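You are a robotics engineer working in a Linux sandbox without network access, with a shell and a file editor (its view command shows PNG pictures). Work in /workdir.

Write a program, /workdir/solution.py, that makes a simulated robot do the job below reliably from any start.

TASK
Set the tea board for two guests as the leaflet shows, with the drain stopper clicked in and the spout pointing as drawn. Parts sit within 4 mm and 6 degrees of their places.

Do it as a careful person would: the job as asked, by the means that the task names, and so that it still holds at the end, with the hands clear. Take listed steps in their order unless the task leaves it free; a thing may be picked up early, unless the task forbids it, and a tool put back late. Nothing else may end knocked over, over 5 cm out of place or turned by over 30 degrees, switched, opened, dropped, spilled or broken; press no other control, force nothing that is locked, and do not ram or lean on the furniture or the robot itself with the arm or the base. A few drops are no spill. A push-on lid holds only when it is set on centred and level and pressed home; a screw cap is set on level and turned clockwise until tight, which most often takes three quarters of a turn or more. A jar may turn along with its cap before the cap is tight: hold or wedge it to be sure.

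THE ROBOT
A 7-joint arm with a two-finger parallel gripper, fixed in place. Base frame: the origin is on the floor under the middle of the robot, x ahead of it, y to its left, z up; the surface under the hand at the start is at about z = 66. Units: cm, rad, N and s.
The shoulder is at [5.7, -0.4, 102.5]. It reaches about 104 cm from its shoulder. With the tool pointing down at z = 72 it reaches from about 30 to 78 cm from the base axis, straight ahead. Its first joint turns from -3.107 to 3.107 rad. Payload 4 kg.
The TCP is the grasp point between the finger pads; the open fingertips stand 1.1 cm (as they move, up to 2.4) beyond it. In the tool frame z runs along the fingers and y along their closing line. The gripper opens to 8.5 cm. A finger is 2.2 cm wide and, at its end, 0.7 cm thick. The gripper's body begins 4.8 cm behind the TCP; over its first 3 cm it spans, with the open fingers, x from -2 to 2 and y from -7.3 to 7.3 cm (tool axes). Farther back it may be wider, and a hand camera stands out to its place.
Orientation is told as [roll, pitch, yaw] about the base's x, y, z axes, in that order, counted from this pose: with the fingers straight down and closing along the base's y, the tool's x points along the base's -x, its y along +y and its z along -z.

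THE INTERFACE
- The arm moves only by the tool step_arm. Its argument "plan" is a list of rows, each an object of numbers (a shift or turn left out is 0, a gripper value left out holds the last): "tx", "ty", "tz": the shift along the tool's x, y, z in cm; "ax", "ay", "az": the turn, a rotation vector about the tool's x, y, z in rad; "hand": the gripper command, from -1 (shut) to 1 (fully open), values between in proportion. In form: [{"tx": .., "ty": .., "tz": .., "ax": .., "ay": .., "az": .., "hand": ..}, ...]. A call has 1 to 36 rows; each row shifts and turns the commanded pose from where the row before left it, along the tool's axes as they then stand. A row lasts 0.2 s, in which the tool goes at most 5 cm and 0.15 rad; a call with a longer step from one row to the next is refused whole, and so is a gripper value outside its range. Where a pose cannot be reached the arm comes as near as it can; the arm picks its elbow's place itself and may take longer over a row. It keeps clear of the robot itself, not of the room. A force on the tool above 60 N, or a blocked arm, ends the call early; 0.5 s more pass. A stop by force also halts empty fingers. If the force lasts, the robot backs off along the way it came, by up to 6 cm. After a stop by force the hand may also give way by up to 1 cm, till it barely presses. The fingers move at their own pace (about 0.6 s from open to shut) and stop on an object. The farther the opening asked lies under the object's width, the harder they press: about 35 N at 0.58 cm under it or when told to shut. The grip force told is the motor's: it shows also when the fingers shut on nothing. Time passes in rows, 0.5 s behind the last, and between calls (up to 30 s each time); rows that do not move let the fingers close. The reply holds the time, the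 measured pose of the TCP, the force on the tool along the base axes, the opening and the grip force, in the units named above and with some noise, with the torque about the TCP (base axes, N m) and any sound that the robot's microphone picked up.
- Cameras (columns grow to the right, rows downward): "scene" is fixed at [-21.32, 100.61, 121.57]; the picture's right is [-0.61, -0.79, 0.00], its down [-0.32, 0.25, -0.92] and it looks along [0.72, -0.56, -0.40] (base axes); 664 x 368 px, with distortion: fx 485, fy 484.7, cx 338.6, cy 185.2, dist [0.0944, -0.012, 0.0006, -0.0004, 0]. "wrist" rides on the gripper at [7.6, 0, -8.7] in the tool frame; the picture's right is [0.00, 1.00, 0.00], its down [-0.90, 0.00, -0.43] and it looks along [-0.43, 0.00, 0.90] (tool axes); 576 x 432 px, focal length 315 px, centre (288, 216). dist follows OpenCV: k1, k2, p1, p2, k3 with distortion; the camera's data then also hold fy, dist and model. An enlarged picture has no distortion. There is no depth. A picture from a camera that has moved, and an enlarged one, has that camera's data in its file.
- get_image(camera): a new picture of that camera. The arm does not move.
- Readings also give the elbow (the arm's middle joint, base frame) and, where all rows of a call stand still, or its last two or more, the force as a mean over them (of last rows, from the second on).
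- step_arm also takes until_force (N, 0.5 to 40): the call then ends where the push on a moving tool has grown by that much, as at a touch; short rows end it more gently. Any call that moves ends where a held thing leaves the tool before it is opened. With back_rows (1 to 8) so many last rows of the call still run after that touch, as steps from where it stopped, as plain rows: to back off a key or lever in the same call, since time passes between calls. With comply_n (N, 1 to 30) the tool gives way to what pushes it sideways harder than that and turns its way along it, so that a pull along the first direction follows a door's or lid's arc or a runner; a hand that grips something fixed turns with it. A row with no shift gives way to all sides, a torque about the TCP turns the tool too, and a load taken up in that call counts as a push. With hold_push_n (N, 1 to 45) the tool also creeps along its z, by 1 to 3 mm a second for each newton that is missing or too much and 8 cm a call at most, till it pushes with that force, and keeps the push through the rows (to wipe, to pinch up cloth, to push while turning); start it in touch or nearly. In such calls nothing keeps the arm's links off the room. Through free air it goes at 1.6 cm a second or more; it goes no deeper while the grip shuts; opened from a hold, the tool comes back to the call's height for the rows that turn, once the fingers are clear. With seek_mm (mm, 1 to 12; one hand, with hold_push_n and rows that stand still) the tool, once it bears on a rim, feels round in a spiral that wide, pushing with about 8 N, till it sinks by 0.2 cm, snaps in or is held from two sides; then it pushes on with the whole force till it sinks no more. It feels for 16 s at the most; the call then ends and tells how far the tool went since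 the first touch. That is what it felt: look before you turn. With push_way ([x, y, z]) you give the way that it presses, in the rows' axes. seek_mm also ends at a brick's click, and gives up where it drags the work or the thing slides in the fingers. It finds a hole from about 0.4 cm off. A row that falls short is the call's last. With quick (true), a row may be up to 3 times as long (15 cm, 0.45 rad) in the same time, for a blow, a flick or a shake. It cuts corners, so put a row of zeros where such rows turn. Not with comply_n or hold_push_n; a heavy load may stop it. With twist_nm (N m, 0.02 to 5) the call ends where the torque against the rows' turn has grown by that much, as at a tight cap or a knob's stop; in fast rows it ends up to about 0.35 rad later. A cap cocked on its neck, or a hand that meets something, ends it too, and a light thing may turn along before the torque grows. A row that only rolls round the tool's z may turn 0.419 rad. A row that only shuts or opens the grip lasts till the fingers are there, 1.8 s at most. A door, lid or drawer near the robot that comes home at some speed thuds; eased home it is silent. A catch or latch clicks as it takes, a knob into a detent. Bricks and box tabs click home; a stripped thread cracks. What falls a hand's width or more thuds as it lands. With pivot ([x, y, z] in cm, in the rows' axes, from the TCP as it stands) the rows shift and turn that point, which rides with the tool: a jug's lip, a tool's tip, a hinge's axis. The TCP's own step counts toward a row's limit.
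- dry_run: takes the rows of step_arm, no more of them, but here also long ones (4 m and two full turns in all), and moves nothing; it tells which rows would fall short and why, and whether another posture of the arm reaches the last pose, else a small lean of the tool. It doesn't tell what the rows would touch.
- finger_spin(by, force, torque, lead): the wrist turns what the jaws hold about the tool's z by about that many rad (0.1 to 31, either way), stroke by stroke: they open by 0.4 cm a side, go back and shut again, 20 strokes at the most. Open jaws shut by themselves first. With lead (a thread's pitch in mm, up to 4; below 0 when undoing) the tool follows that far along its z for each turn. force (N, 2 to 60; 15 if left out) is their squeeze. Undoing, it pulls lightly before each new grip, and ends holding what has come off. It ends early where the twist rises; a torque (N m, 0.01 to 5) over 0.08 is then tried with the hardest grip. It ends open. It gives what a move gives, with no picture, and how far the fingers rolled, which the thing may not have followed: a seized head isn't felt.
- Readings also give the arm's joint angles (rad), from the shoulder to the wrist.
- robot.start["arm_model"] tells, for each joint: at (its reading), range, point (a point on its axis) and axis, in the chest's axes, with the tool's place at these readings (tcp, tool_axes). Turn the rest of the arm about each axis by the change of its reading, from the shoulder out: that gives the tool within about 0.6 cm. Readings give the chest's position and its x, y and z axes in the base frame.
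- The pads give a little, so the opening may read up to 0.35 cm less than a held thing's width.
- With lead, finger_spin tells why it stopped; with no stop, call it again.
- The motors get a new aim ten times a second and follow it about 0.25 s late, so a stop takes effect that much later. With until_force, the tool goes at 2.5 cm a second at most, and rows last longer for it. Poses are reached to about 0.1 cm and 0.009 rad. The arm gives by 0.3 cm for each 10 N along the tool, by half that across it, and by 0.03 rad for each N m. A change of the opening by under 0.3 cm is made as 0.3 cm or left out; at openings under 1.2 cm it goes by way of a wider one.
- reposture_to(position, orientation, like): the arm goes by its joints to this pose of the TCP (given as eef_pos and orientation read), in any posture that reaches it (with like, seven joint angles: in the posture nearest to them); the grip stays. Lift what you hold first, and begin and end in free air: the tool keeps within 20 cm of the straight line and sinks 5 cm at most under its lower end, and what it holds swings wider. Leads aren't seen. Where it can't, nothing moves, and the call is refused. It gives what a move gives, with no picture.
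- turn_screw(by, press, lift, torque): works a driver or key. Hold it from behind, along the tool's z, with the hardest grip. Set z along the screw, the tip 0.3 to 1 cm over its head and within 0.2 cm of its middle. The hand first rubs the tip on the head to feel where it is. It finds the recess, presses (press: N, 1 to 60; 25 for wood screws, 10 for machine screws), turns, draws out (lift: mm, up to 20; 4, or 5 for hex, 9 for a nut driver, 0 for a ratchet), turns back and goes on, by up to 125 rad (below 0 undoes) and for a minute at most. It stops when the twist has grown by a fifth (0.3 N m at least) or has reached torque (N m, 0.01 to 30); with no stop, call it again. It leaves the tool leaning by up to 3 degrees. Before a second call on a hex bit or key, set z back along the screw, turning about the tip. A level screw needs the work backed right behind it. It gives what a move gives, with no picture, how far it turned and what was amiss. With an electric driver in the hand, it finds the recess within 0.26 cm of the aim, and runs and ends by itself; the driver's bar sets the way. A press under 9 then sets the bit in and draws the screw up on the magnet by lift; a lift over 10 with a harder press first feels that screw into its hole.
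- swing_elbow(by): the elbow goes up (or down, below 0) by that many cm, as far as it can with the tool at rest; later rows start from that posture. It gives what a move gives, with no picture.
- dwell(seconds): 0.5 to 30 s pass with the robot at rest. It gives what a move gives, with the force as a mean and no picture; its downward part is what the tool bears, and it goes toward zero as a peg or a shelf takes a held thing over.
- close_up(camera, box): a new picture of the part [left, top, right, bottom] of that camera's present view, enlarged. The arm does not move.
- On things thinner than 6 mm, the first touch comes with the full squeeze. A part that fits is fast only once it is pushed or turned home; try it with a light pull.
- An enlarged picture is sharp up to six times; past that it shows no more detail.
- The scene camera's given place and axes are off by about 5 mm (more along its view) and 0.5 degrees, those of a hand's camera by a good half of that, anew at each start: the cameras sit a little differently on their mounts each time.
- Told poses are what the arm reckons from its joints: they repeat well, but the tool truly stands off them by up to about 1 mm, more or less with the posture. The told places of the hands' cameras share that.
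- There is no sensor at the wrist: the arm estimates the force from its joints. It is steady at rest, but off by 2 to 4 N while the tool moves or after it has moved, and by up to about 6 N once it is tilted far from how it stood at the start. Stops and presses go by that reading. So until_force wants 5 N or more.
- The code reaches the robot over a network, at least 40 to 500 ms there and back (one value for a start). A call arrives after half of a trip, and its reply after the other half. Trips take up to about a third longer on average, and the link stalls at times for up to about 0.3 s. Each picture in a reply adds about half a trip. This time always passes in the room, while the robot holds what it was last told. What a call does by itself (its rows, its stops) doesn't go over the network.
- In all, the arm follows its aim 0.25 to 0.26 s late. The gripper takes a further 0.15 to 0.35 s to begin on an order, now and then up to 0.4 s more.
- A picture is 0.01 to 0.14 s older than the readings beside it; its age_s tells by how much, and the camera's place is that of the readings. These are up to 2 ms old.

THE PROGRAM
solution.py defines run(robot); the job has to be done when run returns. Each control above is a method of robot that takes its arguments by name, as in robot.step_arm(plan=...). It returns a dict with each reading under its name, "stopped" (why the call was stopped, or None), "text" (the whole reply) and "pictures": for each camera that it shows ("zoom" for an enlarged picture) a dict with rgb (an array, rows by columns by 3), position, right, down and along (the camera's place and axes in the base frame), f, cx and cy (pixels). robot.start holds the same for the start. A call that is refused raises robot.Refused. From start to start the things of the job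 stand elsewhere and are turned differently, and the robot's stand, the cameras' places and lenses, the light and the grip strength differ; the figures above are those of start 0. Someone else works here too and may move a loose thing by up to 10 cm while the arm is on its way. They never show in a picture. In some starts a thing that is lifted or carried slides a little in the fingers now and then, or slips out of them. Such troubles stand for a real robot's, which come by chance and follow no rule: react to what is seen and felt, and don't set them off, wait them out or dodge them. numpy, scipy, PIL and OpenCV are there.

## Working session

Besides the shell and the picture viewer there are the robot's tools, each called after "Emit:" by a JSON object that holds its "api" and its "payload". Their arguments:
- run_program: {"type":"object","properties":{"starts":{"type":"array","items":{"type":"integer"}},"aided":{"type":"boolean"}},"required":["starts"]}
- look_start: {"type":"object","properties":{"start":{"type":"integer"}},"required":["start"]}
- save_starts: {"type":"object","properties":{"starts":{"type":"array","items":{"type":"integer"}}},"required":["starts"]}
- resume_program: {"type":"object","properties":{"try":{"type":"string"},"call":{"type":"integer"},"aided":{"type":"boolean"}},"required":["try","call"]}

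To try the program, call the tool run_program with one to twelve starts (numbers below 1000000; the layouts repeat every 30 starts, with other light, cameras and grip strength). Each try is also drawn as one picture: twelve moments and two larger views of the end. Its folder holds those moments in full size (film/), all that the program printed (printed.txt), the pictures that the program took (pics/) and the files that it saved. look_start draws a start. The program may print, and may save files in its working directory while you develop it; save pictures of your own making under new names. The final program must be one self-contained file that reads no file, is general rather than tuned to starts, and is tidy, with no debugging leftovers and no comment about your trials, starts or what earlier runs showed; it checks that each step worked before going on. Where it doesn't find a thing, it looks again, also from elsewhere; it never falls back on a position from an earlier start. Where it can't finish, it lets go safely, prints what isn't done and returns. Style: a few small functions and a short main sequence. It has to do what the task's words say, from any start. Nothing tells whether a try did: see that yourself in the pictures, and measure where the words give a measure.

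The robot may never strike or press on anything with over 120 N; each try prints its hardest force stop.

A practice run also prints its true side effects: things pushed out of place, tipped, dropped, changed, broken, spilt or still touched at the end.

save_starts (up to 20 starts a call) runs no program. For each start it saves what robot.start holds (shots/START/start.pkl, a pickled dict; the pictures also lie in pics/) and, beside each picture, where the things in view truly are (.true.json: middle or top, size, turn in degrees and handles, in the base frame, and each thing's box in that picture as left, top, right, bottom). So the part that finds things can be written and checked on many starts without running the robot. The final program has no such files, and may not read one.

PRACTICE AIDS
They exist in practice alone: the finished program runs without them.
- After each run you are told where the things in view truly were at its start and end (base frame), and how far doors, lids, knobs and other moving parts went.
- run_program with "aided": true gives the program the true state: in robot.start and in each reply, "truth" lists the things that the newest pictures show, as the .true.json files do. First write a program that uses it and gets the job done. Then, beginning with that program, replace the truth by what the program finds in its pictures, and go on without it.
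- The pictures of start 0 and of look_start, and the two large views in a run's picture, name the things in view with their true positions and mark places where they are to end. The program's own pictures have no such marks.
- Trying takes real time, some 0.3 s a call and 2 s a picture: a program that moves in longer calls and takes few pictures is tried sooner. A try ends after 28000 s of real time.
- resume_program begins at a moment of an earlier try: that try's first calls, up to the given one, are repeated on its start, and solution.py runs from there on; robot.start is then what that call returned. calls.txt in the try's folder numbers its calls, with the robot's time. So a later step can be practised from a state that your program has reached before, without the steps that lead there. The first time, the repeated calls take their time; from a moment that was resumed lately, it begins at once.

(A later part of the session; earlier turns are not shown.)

```bash
cd /workdir && cat src/c_hand.py src/d_vision.py
```

```text
# ---------------------------------------------------------------- the hand's body

CAMERA_PLACE = np.array([7.6, 0.0, -8.7])
FULL_OPENING = 8.5
RELEASE_GAP = 1.0


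def fingertip(opening):
    """How far the fingertips stand beyond the TCP; the fingers swing on parallel links."""
    return np.sqrt(5.75 ** 2 - (opening / 2 - 0.57) ** 2) - 3.25


def finger_blocks(opening):
    """Convex blocks of both fingers: x range and the corners of the section in y, z."""
    y, z = opening / 2, fingertip(opening)
    knuckle = (6.2 + 0.085 * opening, -6.4 - 0.28 * opening)
    blocks = [((-1.1, 1.1), [(y, z), (y + 0.75, z), (y + 0.75, z - 3.8), (y, z - 3.8)]),
              ((-0.9, 0.9), [(y + 0.7, z - 0.5), (y + 1.45, z - 0.8), (y + 1.45, z - 4), (y + 0.7, z - 4)]),
              ((-1.95, 1.95), [(y + 0.2, z - 4), (y + 1.4, z - 4), (2.2, -7.8), (0.7, -7.8)]),
              ((-1.35, 1.35), [(y + 1.2, z - 4.2), (y + 3.1, z - 4.6), knuckle, (3.5, -9)])]
    return [(xs, np.array(corners) * (side, 1)) for xs, corners in blocks for side in (-1, 1)]


def block_points(xs, corners, spacing):
    rim = np.vstack([corners, outline([tuple(c) for c in corners], 0, spacing)[:, :2]])
    return np.vstack([np.c_[np.full(len(rim), x), rim]
                      for x in np.linspace(*xs, 1 + int(np.ceil((xs[1] - xs[0]) / spacing)))])


def hand_points(opening):
    """Points on the fingers, the gripper's body, the wrist and the cameras, in the tool frame."""
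    boxes = [((-2, 2), 3.2, -4.8, -7), ((6.3, 10.3), 1.7, -6.9, -11), ((-5.7, -3.7), 1.7, -6.8, -11.5),
             ((4, 7.9), 4.7, -12, -15.5)]
    points = [block_points(xs, corners, 1.2) for xs, corners in finger_blocks(opening)]
    points += [block_points(xs, [(-y, a), (y, a), (y, b), (-y, b)], 2.5) for xs, y, a, b in boxes]
    points += [ring(4.0 if z > -13 else 4.8, z, count=12)[:, :3] for z in np.arange(-7.5, -36, -3.5)]
    return np.vstack(points)


# ---------------------------------------------------------------- pictures

class View:
    """A picture of the wrist camera, with the fingers masked out."""

    def __init__(self, picture, hand, opening, mount):
        left, _, right = np.linalg.svd(np.c_[picture["right"], picture["down"], picture["along"]])
        self.told = frame(picture["position"], left @ right)
        self.pose = self.told @ mount
        self.focal, self.middle = picture["f"], np.array([picture["cx"], picture["cy"]]) - 0.5
        self.rgb = cv2.GaussianBlur(np.asarray(picture["rgb"], np.float32), (0, 0), 0.7)
        self.tone = np.log(self.rgb + 25)
        self.grain = np.median(np.linalg.norm(np.diff(self.tone, axis=1), axis=2))
        self.free = np.zeros(self.rgb.shape[:2], np.uint8)
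        self.free[3:-3, 3:-3] = 1
        for xs, corners in finger_blocks(opening):
            hull = cv2.convexHull(self.pixels(apply(hand, block_points(xs, corners, 9))).astype(np.int32))
            cv2.fillConvexPoly(self.free, hull, 0)
            cv2.polylines(self.free, [hull], True, 0, int(self.focal / 30))

    def pixels(self, points):
        local = (points - self.pose[:3, 3]) @ self.pose[:3, :3]
        uv = self.focal * local[..., :2] / np.maximum(local[..., 2:], 1.0) + self.middle
        return np.clip(uv, -9000, 9000).astype(np.float32)

    def read(self, image, points):
        uv = self.pixels(points)
        values = cv2.remap(image, uv.reshape(len(uv), -1, 2), None, cv2.INTER_LINEAR)
        return values.reshape(uv.shape[:-1] + image.shape[2:])

    def shows(self, points):
        return self.read(self.free, points) > 0

    def pixel_size(self, point):
        return np.linalg.norm(point - self.pose[:3, 3]) / self.focal


def colour_share(view, shape, pose, covers=()):
    """The share of the shape's spots in view that have its colour."""
    spots = apply(pose, shape.spots)
    spots = spots[view.shows(spots) & ~covered(view, spots, covers)]
    if len(spots) < 3:
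        return 0.0
    red, green, blue = np.log(view.read(view.rgb, spots) + 5).T
    return COLOURS[shape.colour](red - green, green - blue, green).mean()


COLOURS = {     # tests on log(red / green), log(green / blue) and log(green)
    "black": lambda warm, yellow, light: (abs(warm) < 0.25) & (yellow < 0.4) & (light < 4.9),
    "white": lambda warm, yellow, light: (-0.19 < warm) & (warm < 0.11) & (yellow < 0.35) & (light > 3.8),
    "yellow": lambda warm, yellow, light: (-0.08 < warm) & (warm < 0.28) & (yellow > 0.18) & (light > 4.2),
    "green": lambda warm, yellow, light: (warm < -0.07) & (yellow - 2 * warm > 0.38),
    "red": lambda warm, yellow, light: (warm > 0.2) & (yellow < warm + 0.05),
    "wood": lambda warm, yellow, light: (warm > -0.03) & (yellow < warm + 0.2),
}


# ---------------------------------------------------------------- fitting a shape to a picture

@dataclass
class Fit:
    pose: np.ndarray
    support: float          # share of the edges in view that were found, less what chance gives
    in_view: float          # share of the edges that are in view
    score: float = 0.0      # the support, less for spots of a wrong colour


class Scan:
    """The picture's edges along short lines across each of a shape's edges."""

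    def __init__(self, view, edges, pose, span, covers=()):
        core, tangent = apply(pose, edges[:, :3]), edges[:, 3:6] @ pose[:3, :3].T
        across = np.cross(tangent, unit(view.pose[:3, 3] - core))
        normal = unit(across)
        points = core + edges[:, 6:7] * normal
        facing = (edges[:, 7] <= normal @ pose[:3, 2]) & (normal @ pose[:3, 2] <= edges[:, 8])
        usable = facing & view.shows(points) & (np.linalg.norm(across, axis=1) > 0.35) & ~covered(view, points, covers)
        self.count = usable.sum()
        self.in_view = self.count / facing.sum()
        self.points, self.normal, tangent = points[usable], normal[usable], tangent[usable]
        self.slope = np.hstack([self.normal, np.cross(self.points - pose[:3, 3], self.normal)])
        self.fine = max(view.pixel_size(pose[:3, 3]), 0.035)
        self.step = self.fine / 2
        half = int(span / self.step) + 6
        self.offsets = self.step * np.arange(-half, half + 1)
        if self.count:
            self.find_peaks(view, tangent)

    def find_peaks(self, view, tangent):
        lines = self.points[:, None] + self.offsets[:, None] * self.normal[:, None]
        tone = sum(view.read(view.tone, lines + k * self.fine * tangent[:, None]) for k in (-1.3, 0, 1.3)) / 3
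        rise = np.linalg.norm(gaussian_filter1d(tone, 0.9, axis=1, order=1), axis=2) * 2
        before, after = np.roll(rise, 1, 1), np.roll(rise, -1, 1)
        floor = 0.02 + 1.5 * view.grain
        is_peak = (rise > before) & (rise >= after) & view.shows(lines)
        self.strength = is_peak * rise ** 4 / (rise ** 4 + floor ** 4)
        bend = np.minimum(before - 2 * rise + after, -1e-6)
        self.places = self.offsets + self.step * np.clip(0.5 * (before - after) / bend, -1, 1)

    def search(self, spread, rng):
        """The step of the pose, of about this spread, that lays most edges on peaks."""
        steps = np.zeros((1, 6))
        travel = np.sqrt(np.mean((self.slope ** 2) @ spread ** 2))
        rows = np.arange(self.count)
        for share in (1.0, 0.4, 0.15):
            blur = max(self.fine * 0.7, travel * share / 3) / self.step
            near = np.minimum(gaussian_filter1d(self.strength, blur, axis=1) * blur * 2.5, 1 + 0.1 * blur)
            tries = 1500 // len(steps)
            steps = np.vstack([steps, np.repeat(steps, tries, 0) + rng.normal(size=(tries * len(steps), 6)) * spread * share])
            index = np.rint((steps @ self.slope.T - self.offsets[0]) / self.step).astype(int)
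            score = near[rows, np.clip(index, 0, len(self.offsets) - 1)].mean(1)
            score -= 0.004 * ((steps / (spread + 1e-9)) ** 2).sum(1)
            steps = steps[np.argsort(-score)[:25]]
        return steps[0]

    def pairs(self, expected):
        """For each edge the offset of the peak that goes with it, and a weight."""
        weight = self.strength * np.exp(-0.5 * ((self.places - expected[:, None]) / self.fine) ** 2)
        rows, best = np.arange(self.count), weight.argmax(1)
        return self.places[rows, best], weight[rows, best]

    def support(self):
        found = [self.pairs(np.full(self.count, k * self.fine))[1].mean() for k in (0, -4, -3, 3, 4)]
        chance = 0.7 * np.mean(found[1:])
        return (found[0] - chance) / (1 - chance)


def fit(view, shape, guess, spread, covers=()):
    """Refines a pose; spread is its doubt in x, y, z and about these axes."""
    spread = np.array(spread, float)
    span = 2.5 * (spread[:3].max() + spread[3:].max() * shape.radius)
    scan = Scan(view, shape.edges, guess, span, covers)
    if scan.count < 12:
        return Fit(guess, 0.0, scan.in_view)
    step = scan.search(spread, np.random.default_rng(0))
    for _ in range(3):
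        scan = Scan(view, shape.edges, nudged(guess, step), 0.1, covers)
        if scan.count < 12:
            return Fit(guess, 0.0, scan.in_view)
        more = np.zeros(6)
        for _ in range(3):
            offset, weight = scan.pairs(scan.slope @ more)
            weighted = scan.slope.T * weight / (2 * scan.fine) ** 2
            prior = 1 / (spread + 1e-5) ** 2
            more = np.linalg.solve(weighted @ scan.slope + np.diag(prior), weighted @ offset - prior * step)
        step = step + more
    pose, support = nudged(guess, step), scan.support()
    return Fit(pose, support, scan.in_view, support * (0.3 + 0.7 * colour_share(view, shape, pose, covers)))


def covered(view, points, things):
    """Which of the points lie behind one of the things."""
    if not things:
        return np.zeros(len(points), bool)
    rays = points[:, None] + np.arange(0.3, 10, 0.4)[:, None] * unit(view.pose[:3, 3] - points)[:, None]
    return clearance(rays, things, floating=True).min(1) < 0


# ---------------------------------------------------------------- searching a picture

def plan_field(view, xs, ys, z):
    """Edge directions (doubled angles, as complex numbers) of the picture laid on a level plane."""
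    fine_x, fine_y = (np.linspace(v[0], v[-1], 2 * len(v) - 1) for v in (xs, ys))
    points = np.stack([*np.meshgrid(fine_x, fine_y), np.full((len(fine_y), len(fine_x)), z)], -1)
    tone = view.read(view.tone, points)
    rise = cv2.Sobel(tone, -1, 1, 0) / 8 + 1j * cv2.Sobel(tone, -1, 0, 1) / 8
    free = cv2.erode(view.read(view.free, points), np.ones((3, 3), np.uint8))
    doubled = (rise ** 2).sum(2) * free
    real, imag, power = (cv2.GaussianBlur(a, (0, 0), 1.0)[::2, ::2]
                         for a in (doubled.real, doubled.imag, np.abs(doubled)))
    around = cv2.GaussianBlur(np.sqrt(power), (0, 0), 3.0)
    return (real + 1j * imag) / (power + 0.7 * around ** 2 + (0.012 + view.grain) ** 2)


def sweep(view, shape, z, fields, count):
    """Likely upright poses of the shape on the level z, anywhere in the picture."""
    cell = 0.25 if shape.radius < 7 else 0.5 if shape.radius < 14 else 0.8
    eye, along = view.pose[:3, 3], view.pose[:3, 2]
    middle = eye + along * (z - eye[2]) / min(along[2], -0.5)
    half = int((0.9 * (eye[2] - z) * 315 / view.focal + 6) / cell)
    xs, ys = (middle[k] + cell * np.arange(-half, half + 1) for k in (0, 1))
    edges = shape.edges[(np.abs(shape.edges[:, 5]) < 0.95) & (shape.edges[:, 7] * shape.edges[:, 8] < 0)]
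    edges = edges[::max(1, len(edges) // 70)]
    normal = unit(np.cross(edges[:, 3:6], UP))
    points = edges[:, :3] + edges[:, 6:7] * normal
    places, directions = points[:, 0] + 1j * points[:, 1], (normal[:, 0] - 1j * normal[:, 1]) ** 2
    levels = np.round(points[:, 2] / (2 * cell)) * 2 * cell + z
    pad = int(22 / cell) if cell > 0.5 else int(13 / cell)
    for level in set(levels) - {key[1] for key in fields if key[0] == cell}:
        fields[cell, level] = np.pad(plan_field(view, xs, ys, level).astype(np.complex64), pad + 12)
    size = len(xs)
    best, best_yaw = np.full((size, size), -1.0, np.float32), np.zeros((size, size))
    turns = max(1, int(shape.period * shape.radius / (2.2 * cell)))
    for yaw in np.arange(turns) * shape.period / turns:
        cells, total = places * np.exp(1j * yaw) / cell, np.zeros((size, size), np.complex64)
        for at, direction, level in zip(cells, directions.astype(np.complex64), levels):
            row, column = pad + 12 + round(at.imag), pad + 12 + round(at.real)
            total += fields[cell, level][row:row + size, column:column + size] * direction
        score = (total * np.exp(-2j * yaw)).real / len(cells)
        best_yaw[score > best] = yaw
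        best = np.maximum(best, score)
    rows, columns = np.nonzero((best == maximum_filter(best, 7)) & (best > 0.08))
    order = np.argsort(-best[rows, columns])[:count]
    return [upright(xs[c], ys[r], z, best_yaw[r, c]) for r, c in zip(rows[order], columns[order])], cell


def detect(view, kind, z, fields):
    """Fits of what may be things of this kind that stand on the level z."""
    shape, fits = SHAPES[kind], []
    guesses, cell = sweep(view, shape, z, fields, 8)
    for guess in guesses:
        if colour_share(view, shape, guess) < 0.3:
            continue
        spread = (cell, cell, 0.08, 0, 0, 1.3 * cell / shape.radius * (shape.period > 0))
        fits.append(fit(view, shape, guess, spread))
    return fits


def fit_board(view, pose):
    """The board's fit in a view of a camera that has not been checked yet."""
    return fit(view, SHAPES["board"], pose, (0.4, 0.4, 0.3, 0.005, 0.005, 0.01))


def calibrate(views, board):
    """The camera's true seat on its mount and the board's pose, from views of the board."""
    pairs = []
    for view in views:
        seen = fit_board(view, board)
        if seen.support > 0.65 and seen.in_view > 0.5:
            scan = Scan(view, SHAPES["board"].edges, seen.pose, 0.1)
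            offset, weight = scan.pairs(np.zeros(scan.count))
            rays = apply(np.linalg.inv(view.pose), scan.points + offset[:, None] * scan.normal)
            planes = scan.normal @ view.pose[:3, :3]
            planes = unit(planes - unit(rays) * (planes * unit(rays)).sum(1, keepdims=True))
            pairs.append((view.told, apply(np.linalg.inv(seen.pose), scan.points), planes * weight[:, None]))
    if len(pairs) < 3:
        raise Trouble("the board was not seen well enough to check the camera")
    start = upright(*board[:2, 3], TABLE_Z, yaw_of(board))
    doubt = np.array([0.3, 0.3, 0.3, 0.005, 0.005, 0.005, 5, 5, 0.04, 1])

    def poses(x):
        return nudged(np.eye(4), x[:6]), nudged(start, np.r_[x[6:9], 0, 0, x[9]])

    def misses(x):
        mount, pose = poses(x)
        return np.concatenate([(apply(np.linalg.inv(told @ mount) @ pose, points) * planes).sum(1) / 0.3
                               for told, points, planes in pairs] + [x / doubt])

    return poses(least_squares(misses, np.zeros(10), x_scale=doubt).x)
```

```bash
cd /workdir && cat src/e_find.py src/f_arm.py src/g_grasp.py src/h_scene.py
```

```text
# ---------------------------------------------------------------- telling things from look-alikes

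HALF_TURN = upright(0, 0, 0, np.pi)


def attest(views, thing, covers):
    """Sets the thing's pose to what the views show; tells how well they agree that it is there."""
    shape = thing.shape
    spread = (0.25, 0.25, 0.05, 0, 0, 0.3 / shape.radius * (shape.period > 0))
    fits = [(fit(view, shape, thing.pose, spread, covers), view) for view in views]
    fits = [(seen, view) for seen, view in fits if seen.in_view > 0.4]
    if not fits:
        return 0.0
    weights = np.array([(seen.in_view * 0.13 / view.pixel_size(thing.pose[:3, 3])) ** 2 for seen, view in fits])
    scores = np.array([max(seen.score, 0.01) for seen, _ in fits])
    steps = [np.r_[seen.pose[:2, 3] - thing.pose[:2, 3], 0, 0, 0, wrap(yaw_of(seen.pose) - yaw_of(thing.pose))]
             for seen, _ in fits]
    thing.pose = nudged(thing.pose, np.average(steps, axis=0, weights=weights * scores ** 2))
    return weights @ scores / (weights.sum() + 0.1)


def alike(a, b):
    turn = wrap(yaw_of(a.pose) - yaw_of(b.pose), a.shape.period or 1e-6)
    return a.kind == b.kind and apart(a.pose, b.pose) < 0.6 and abs(turn) * a.shape.radius < 0.8


def overlaps(thing, others):
    return (clearance(thing.points() + 0.3 * UP, others).min() < -0.5
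            or any(clearance(other.pose[:3, 3] + 0.5 * UP, [thing], True) < 0 for other in others))


def sightings(views, kinds, levels, known):
    """Things of these kinds that seem to stand on these levels, with their scores, best first."""
    fits = []
    for view, z in product(views, levels):
        fields = {}
        fits += [(seen, kind, z) for kind in kinds for seen in detect(view, kind, z, fields)]
    found = []
    for seen, kind, z in sorted(fits, key=lambda one: -one[0].score * one[0].in_view):
        thing = Thing(kind, upright(*seen.pose[:2, 3], z, yaw_of(seen.pose)))
        if seen.support > 0.28 and seen.in_view > 0.4 and not overlaps(thing, known):
            if not any(alike(thing, other) and other.pose[2, 3] == z for other in found):
                found += [thing] + [Thing(kind, thing.pose @ HALF_TURN)] * (thing.shape.period == TAU)
    return sorted([(attest(views, thing, known), thing) for thing in found], key=lambda one: -one[0])


def find(views, kinds, known, levels=(TABLE_Z,)):
    """The best attested thing for each of the kinds, as far as the views show one beside those known."""
    wanted, things = list(kinds), []
    for score, thing in sightings(views, dict.fromkeys(kinds), levels, known):
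        if score > thing.shape.least and thing.kind in wanted and not overlaps(thing, things):
            wanted.remove(thing.kind)
            things.append(thing)
    return things
# ---------------------------------------------------------------- the arm

SHOULDER = np.array([6.0, 0.0, 102.5])
UPPER_ARM, FOREARM, HAND_LENGTH = 42.08, 31.43, 30.95
FINGERS_DOWN = np.diag([-1.0, 1.0, -1.0])
LONGEST_REACH = 72.6        # from the shoulder to the wrist, with the elbow still a little bent
LOOSE_TOP = TABLE_Z + 6.6   # no loose part stands higher


def hand_axes(azimuth, tilt):
    """The hand with its camera toward the azimuth and its fingers leaning that way by tilt."""
    return Rotation.from_euler("yz", [tilt, azimuth + np.pi]).as_matrix() @ FINGERS_DOWN


def wrist_of(hand):
    return hand[..., :3, 3] - HAND_LENGTH * hand[..., :3, 2] - SHOULDER


def heading_of(point):
    return np.arctan2(point[1] - SHOULDER[1], point[0] - SHOULDER[0])


def strain(hands):
    """How awkward these hand poses are with the elbow up; infinite where they are out of reach."""
    wrist = wrist_of(hands)
    reach = np.linalg.norm(wrist, axis=1)
    elbow = np.arccos(np.clip((reach ** 2 - UPPER_ARM ** 2 - FOREARM ** 2) / (2 * UPPER_ARM * FOREARM), -1, 1))
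    pitch = np.arcsin(wrist[:, 2] / reach) - np.arcsin(np.minimum(UPPER_ARM * np.sin(elbow) / reach, 1))
    heading = np.arctan2(wrist[:, 1], wrist[:, 0])
    forearm = Rotation.from_euler("yz", np.c_[np.pi / 2 - pitch, heading]).as_matrix()
    local = np.swapaxes(forearm, 1, 2) @ hands[:, :3, :3]
    bend = np.arccos(np.clip(local[:, 2, 2], -1, 1))
    swivel = np.arctan2(local[:, 1, 2], local[:, 0, 2])
    twist = np.arctan2(-local[:, 2, 1], local[:, 2, 0])
    turn = wrap(np.arctan2(hands[:, 0, 1], -hands[:, 1, 1]) - heading)
    cost = (6 * np.maximum(0.65 - elbow, 0) + 0.12 * np.minimum(twist ** 2, 2 + turn ** 2) + 0.1 * swivel ** 2
            + 4 * np.maximum(0.3 - bend, 0) + 3 * np.maximum(bend - 1.7, 0))
    fits = (reach < LONGEST_REACH) & (elbow < 2.35) & (bend < 1.95) & (abs(turn) < 2.7)
    return np.where(fits & ((abs(twist) < 2.75) | (abs(swivel) > 2)), cost, np.inf)


def drawn_in(hand):
    """The pose, moved level toward the shoulder if it is too far out."""
    wrist = wrist_of(hand)
    radius = np.hypot(*wrist[:2])
    excess = max(0.0, radius - np.sqrt(LONGEST_REACH ** 2 - wrist[2] ** 2))
    return shifted(hand, -excess / radius * wrist * (1, 1, 0))


def arc(start, end, pull):
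    """Poses from start to end round the shoulder, pulled in halfway, that never overwind the wrist."""
    ends = []
    for hand in (start, end):
        wrist = wrist_of(hand)
        heading, azimuth = np.arctan2(wrist[1], wrist[0]), np.arctan2(hand[0, 1], -hand[1, 1])
        rest = Rotation.from_matrix(hand_axes(azimuth, 0).T @ hand[:3, :3]).as_rotvec()
        ends.append(np.r_[heading, np.hypot(*wrist[:2]), hand[2, 3], wrap(azimuth - heading), rest])
    change = ends[1] - ends[0]
    length = np.linalg.norm(change[:3] * (70, 1, 1)) + 2 * pull + 20 * np.linalg.norm(change[4:])
    count = 1 + int(max(length / 4.2, (abs(change[0] + change[3]) + np.linalg.norm(change[4:])) / 0.135))
    poses = []
    for share in np.linspace(0, 1, count + 1):
        heading, radius, z, turn, *rest = ends[0] + share * change
        radius -= pull * np.sin(np.pi * share)
        axes = hand_axes(heading + turn, 0) @ Rotation.from_rotvec(rest).as_matrix()
        x, y, _ = SHOULDER + radius * np.array([np.cos(heading), np.sin(heading), 0]) + HAND_LENGTH * axes[:, 2]
        poses.append(drawn_in(frame((x, y, z), axes)))
    return poses


def route(start, end, body, things):
    """The lowest way from start up, across and down to end on which the body's points stay clear."""
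    def raised(hand, level):
        return shifted(hand, UP * max(0.0, level - apply(hand, body)[:, 2].min()))

    for lift, pull in sorted(product(range(0, 28, 2), (0, 8, 16)), key=lambda way: way[0] + way[1] / 2):
        level = LOOSE_TOP + 1.5 + lift
        poses = arc(raised(start, level), raised(end, level), pull)
        points = np.array([apply(hand, body) for hand in poses])
        if points[..., 2].min() > LOOSE_TOP + 1 and clearance(points, things).min() > 2:
            return poses + [end]
    raise Trouble("there is no clear way for the hand")


def rows_along(start, poses, stride):
    rows = []
    for last, goal in zip([start] + poses, poses):
        axes, shift = last[:3, :3], goal[:3, 3] - last[:3, 3]
        turn = Rotation.from_matrix(axes.T @ goal[:3, :3]).as_rotvec()
        count = int(np.ceil(max(np.linalg.norm(shift), np.linalg.norm(turn) * 32) / stride - 1e-3))
        for _ in range(count):
            step = np.r_[shift @ axes, turn] / count
            rows.append(dict(zip(("tx", "ty", "tz", "ax", "ay", "az"), step.tolist())))
            axes = axes @ Rotation.from_rotvec(turn / count).as_matrix()
    return rows or [{}]


class Arm:
    def __init__(self, robot):
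        self.robot, self.snaps = robot, 0
        self.grasp = None       # while a part is held
        self.note(robot.start)

    def note(self, reply):
        axes = Rotation.from_euler("xyz", reply["orientation"]).as_matrix() @ FINGERS_DOWN
        self.pose, self.opening = frame(reply["eef_pos"], axes), reply["gripper_width"]
        self.snaps += any(sound in str(reply.get("heard")) for sound in ("snap", "click"))
        if self.grasp:
            self.grasp.part.pose = self.pose @ np.linalg.inv(self.grasp.hand)

    def step(self, rows, **options):
        """Runs the rows; tells whether they were stopped."""
        reply, grasp = self.robot.step_arm(plan=rows, **options), self.grasp
        self.note(reply)
        if grasp and (self.opening < grasp.grip.width - 0.6 or "left the tool" in str(reply["stopped"])):
            self.grasp = None
            self.set_opening(grasp.grip.width + RELEASE_GAP)
            raise Lost(grasp.part, "slipped out of the fingers")
        return bool(reply["stopped"])

    def arrives(self, poses, stride, **options):
        """Goes through the poses; tells whether it got to the last without a stop."""
        rows = rows_along(self.pose, poses, stride)
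        for first in range(0, len(rows), 36):
            if self.step(rows[first:first + 36], **options):
                return False
        return np.linalg.norm(self.pose[:3, 3] - poses[-1][:3, 3]) < 1

    def follow(self, poses, stride=4.7):
        if not self.arrives(poses, stride):
            raise Trouble("the hand did not get where it was sent")

    def rise(self, height, stride=1.5):
        self.arrives([drawn_in(shifted(self.pose, UP * height))], stride)

    def touch(self, goal, force=6):
        """Creeps toward the goal; tells whether it met something on the way."""
        return not self.arrives([goal], 0.15, until_force=force)

    def set_opening(self, width):
        if abs(width - self.opening) > 0.15:
            self.step([{"hand": float(np.clip(2 * width / FULL_OPENING - 1, -1, 1))}])

    def reposture(self, hand):
        """Goes there by the joints, to the posture with the elbow up; tells whether it could."""
        wrist = wrist_of(hand)
        try:
            self.note(self.robot.reposture_to(
                position=hand[:3, 3].tolist(),
                orientation=Rotation.from_matrix(hand[:3, :3] @ FINGERS_DOWN).as_euler("xyz").tolist(),
                like=[float(np.arctan2(wrist[1], wrist[0])), 0.5, 0, 1.4, 0, 1.0, 0]))
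        except self.robot.Refused:
            return False
        return True


# ---------------------------------------------------------------- choosing a grasp

TILTS = (0, 0.15, 0.3, 0.45, 0.58, 0.7, 0.79, 0.88, 0.97, -0.15, -0.3, -0.45, -0.6)
ALL_TURNS = np.arange(36) * TAU / 36
GAPS = ((1.8, 0.0), (1.1, 1.0), (0.7, 4.0))     # of the open fingers over the part's width, and its cost


@dataclass
class Grasp:
    cost: float
    part: Thing
    grip: Grip
    hand: np.ndarray        # its pose in the part's frame
    opening: float
    origin: np.ndarray = None       # the part's pose when it was picked up


def hand_on_part(grip, turn, tilt):
    """The hand's pose in the part's frame, with the pads' lowest corner near the gripped spot."""
    axes, sin = hand_axes(turn, tilt), np.sin(tilt)
    depth = (grip.height - grip.lowest - (1.1 - 0.6 * abs(sin)) * abs(sin)) / np.cos(tilt)
    return frame((0, grip.y, grip.height) + axes @ (0.6 * sin, 0, min(depth, 1.6) - fingertip(grip.width)), axes)


def pose_costs(hands, opening, things):
    """Strain plus crowding for each hand pose, from which the hand must also be able to rise."""
    lifted = hands.copy()
    lifted[:, 2, 3] += 6
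    costs = np.maximum(strain(hands), strain(lifted))
    usable = np.isfinite(costs)
    points = np.swapaxes(hands[usable, :3, :3] @ hand_points(opening).T + hands[usable, :3, 3:], 1, 2)
    for thing in things:
        near = points[:, points[..., 2].min(0, initial=999) < thing.pose[2, 3] + thing.shape.height + 1.5]
        if near.size and apart(thing.pose, hands[0]) < thing.shape.radius + 32:
            gap = clearance(near, [thing]).min(1)
            costs[usable] += np.where(gap < 0.12, np.inf, 2.5 * np.maximum(1.3 - gap, 0) ** 2)
    return costs


def like_turns(period):
    return np.arange(0, TAU - 0.01, period) if period else ALL_TURNS


def choose_grasp(part, target, period, things):
    """The best grasp for getting the part to the target, whose yaw repeats with the period."""
    best = Grasp(np.inf, part, None, None, None)
    others = [thing for thing in things if thing is not part]
    for grip, tilt in product(part.shape.grips, TILTS):
        if abs(tilt) > grip.max_tilt or grip.cost + 2.5 * tilt ** 2 > best.cost:
            continue
        turns = ALL_TURNS + (grip.turn or 0)
        hands = np.array([hand_on_part(grip, turn, tilt) for turn in turns])
        there = pose_costs(target @ hands, grip.width + RELEASE_GAP, others)
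        there = np.min([np.roll(there, round(turn / ALL_TURNS[1])) for turn in like_turns(period)], 0)
        every = 1 if grip.turn is None else len(turns) // 2
        for gap, extra in GAPS:
            opening = min(grip.width + gap, FULL_OPENING)
            costs = pose_costs(part.pose @ hands[::every], opening, things) + there[::every]
            costs += grip.cost + extra + 2.5 * tilt ** 2 + 0.5 * abs(tilt)
            if costs.min() < best.cost:
                best = Grasp(costs.min(), part, grip, hands[::every][costs.argmin()], opening)
    return best


def choose_release(grasp, target, period, things):
    """The target, turned by the multiple of the period that suits the hand best."""
    others = [thing for thing in things if thing is not grasp.part]
    targets = np.array([target @ upright(0, 0, 0, turn) for turn in like_turns(period)])
    costs = pose_costs(targets @ grasp.hand, grasp.grip.width + RELEASE_GAP, others)
    return targets[costs.argmin()]


# ---------------------------------------------------------------- the things on the table

class Scene:
    """The things on the table as they were last seen, and the arm that looks at them."""

    def __init__(self, arm):
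        self.arm, self.mount, self.things, self.board = arm, np.eye(4), [], None
        self.spots = []     # on the table, where parts stood at first

    def travel(self, goal):
        """Takes the hand, and what it holds, over everything to a pose in free air."""
        arm = self.arm
        body, things = hand_points(arm.opening), self.things
        if arm.grasp:
            body = np.vstack([body, apply(np.linalg.inv(arm.pose), arm.grasp.part.points())])
            things = self.without(arm.grasp.part)
        arm.follow(route(arm.pose, drawn_in(goal), body, things), 2.3 if arm.grasp else 4.7)

    def look(self):
        picture = self.arm.robot.get_image(camera="wrist")["pictures"]["wrist"]
        return View(picture, self.arm.pose, self.arm.opening, self.mount)

    def look_from(self, hand):
        """A view from this pose of the empty hand, or from as much higher as keeps it clear."""
        while clearance(apply(drawn_in(hand), hand_points(FULL_OPENING)), self.things).min() < 3:
            hand = shifted(hand, UP * 2)
        self.travel(hand)
        self.arm.set_opening(FULL_OPENING)
        return self.look()

    def views_from(self, hands):
        return [self.look_from(hand) for hand in hands]

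    def without(self, thing):
        """All things but this one and what stands on it."""
        return [other for other in self.things if not rests_on(other, thing)]

    def move(self, thing, pose):
        """Notes a thing's new pose; what stands on it goes along."""
        change = pose @ np.linalg.inv(thing.pose)
        for other in self.things:
            if rests_on(other, thing):
                other.pose = change @ other.pose

    def fit(self, view, thing, shift, rise=0.03, lean=0.0, turned=np.eye(4)):
        """The thing's fit near its noted pose, with these doubts about its place, height and lean."""
        turn = min(shift / thing.shape.radius, 0.1) if thing.shape.period else 0
        covers = [other for other in self.things
                  if other is not thing and apart(other.pose, thing.pose) < thing.shape.radius + other.shape.radius + 8]
        return fit(view, thing.shape, thing.pose @ turned, (shift, shift, rise, lean, lean, turn), covers)

    def best_fit(self, view, thing, doubts):
        """The fit with the least of the doubts, unless a greater one gives a clearly better fit."""
        best = self.fit(view, thing, *doubts[0])
        for doubt in doubts[1:]:
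            seen = self.fit(view, thing, *doubt)
            if seen.support > best.support + 0.12:
                best = seen
        return best

    def measure(self, view, thing):
        """Updates the pose of a standing thing, unless the view hides it."""
        seen = self.best_fit(view, thing, [(0.15,), (0.6,)])
        if seen.in_view < 0.28:
            return
        if seen.support < thing.shape.least and thing.shape.grips:
            seen = self.fit(view, thing, 0.4, 0.4, 0.06)
        if seen.support < thing.shape.least:
            raise Lost(thing, "is not where it was")
        self.move(thing, seen.pose)
        if thing.kind in ("teapot", "tortoise"):
            reverse = self.fit(view, thing, 0.15, turned=HALF_TURN)
            if reverse.score > seen.score + 0.03:
                self.move(thing, reverse.pose)

    def measure_held(self, view):
        """Updates how the held part lies in the hand."""
        grasp = self.arm.grasp
        seen = self.best_fit(view, grasp.part, [(0.1, 0.08, 0.01), (0.3, 0.4, 0.06), (0.5, 0.7, 0.2)])
        if seen.support < 0.8 * grasp.part.shape.least:
            raise Trouble(f"the {grasp.part.kind} cannot be made out in the hand")
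        grasp.part.pose, grasp.hand = seen.pose, np.linalg.inv(seen.pose) @ self.arm.pose


def rests_on(thing, base):
    return thing is base or (thing.base is not None and rests_on(thing.base, base))
```

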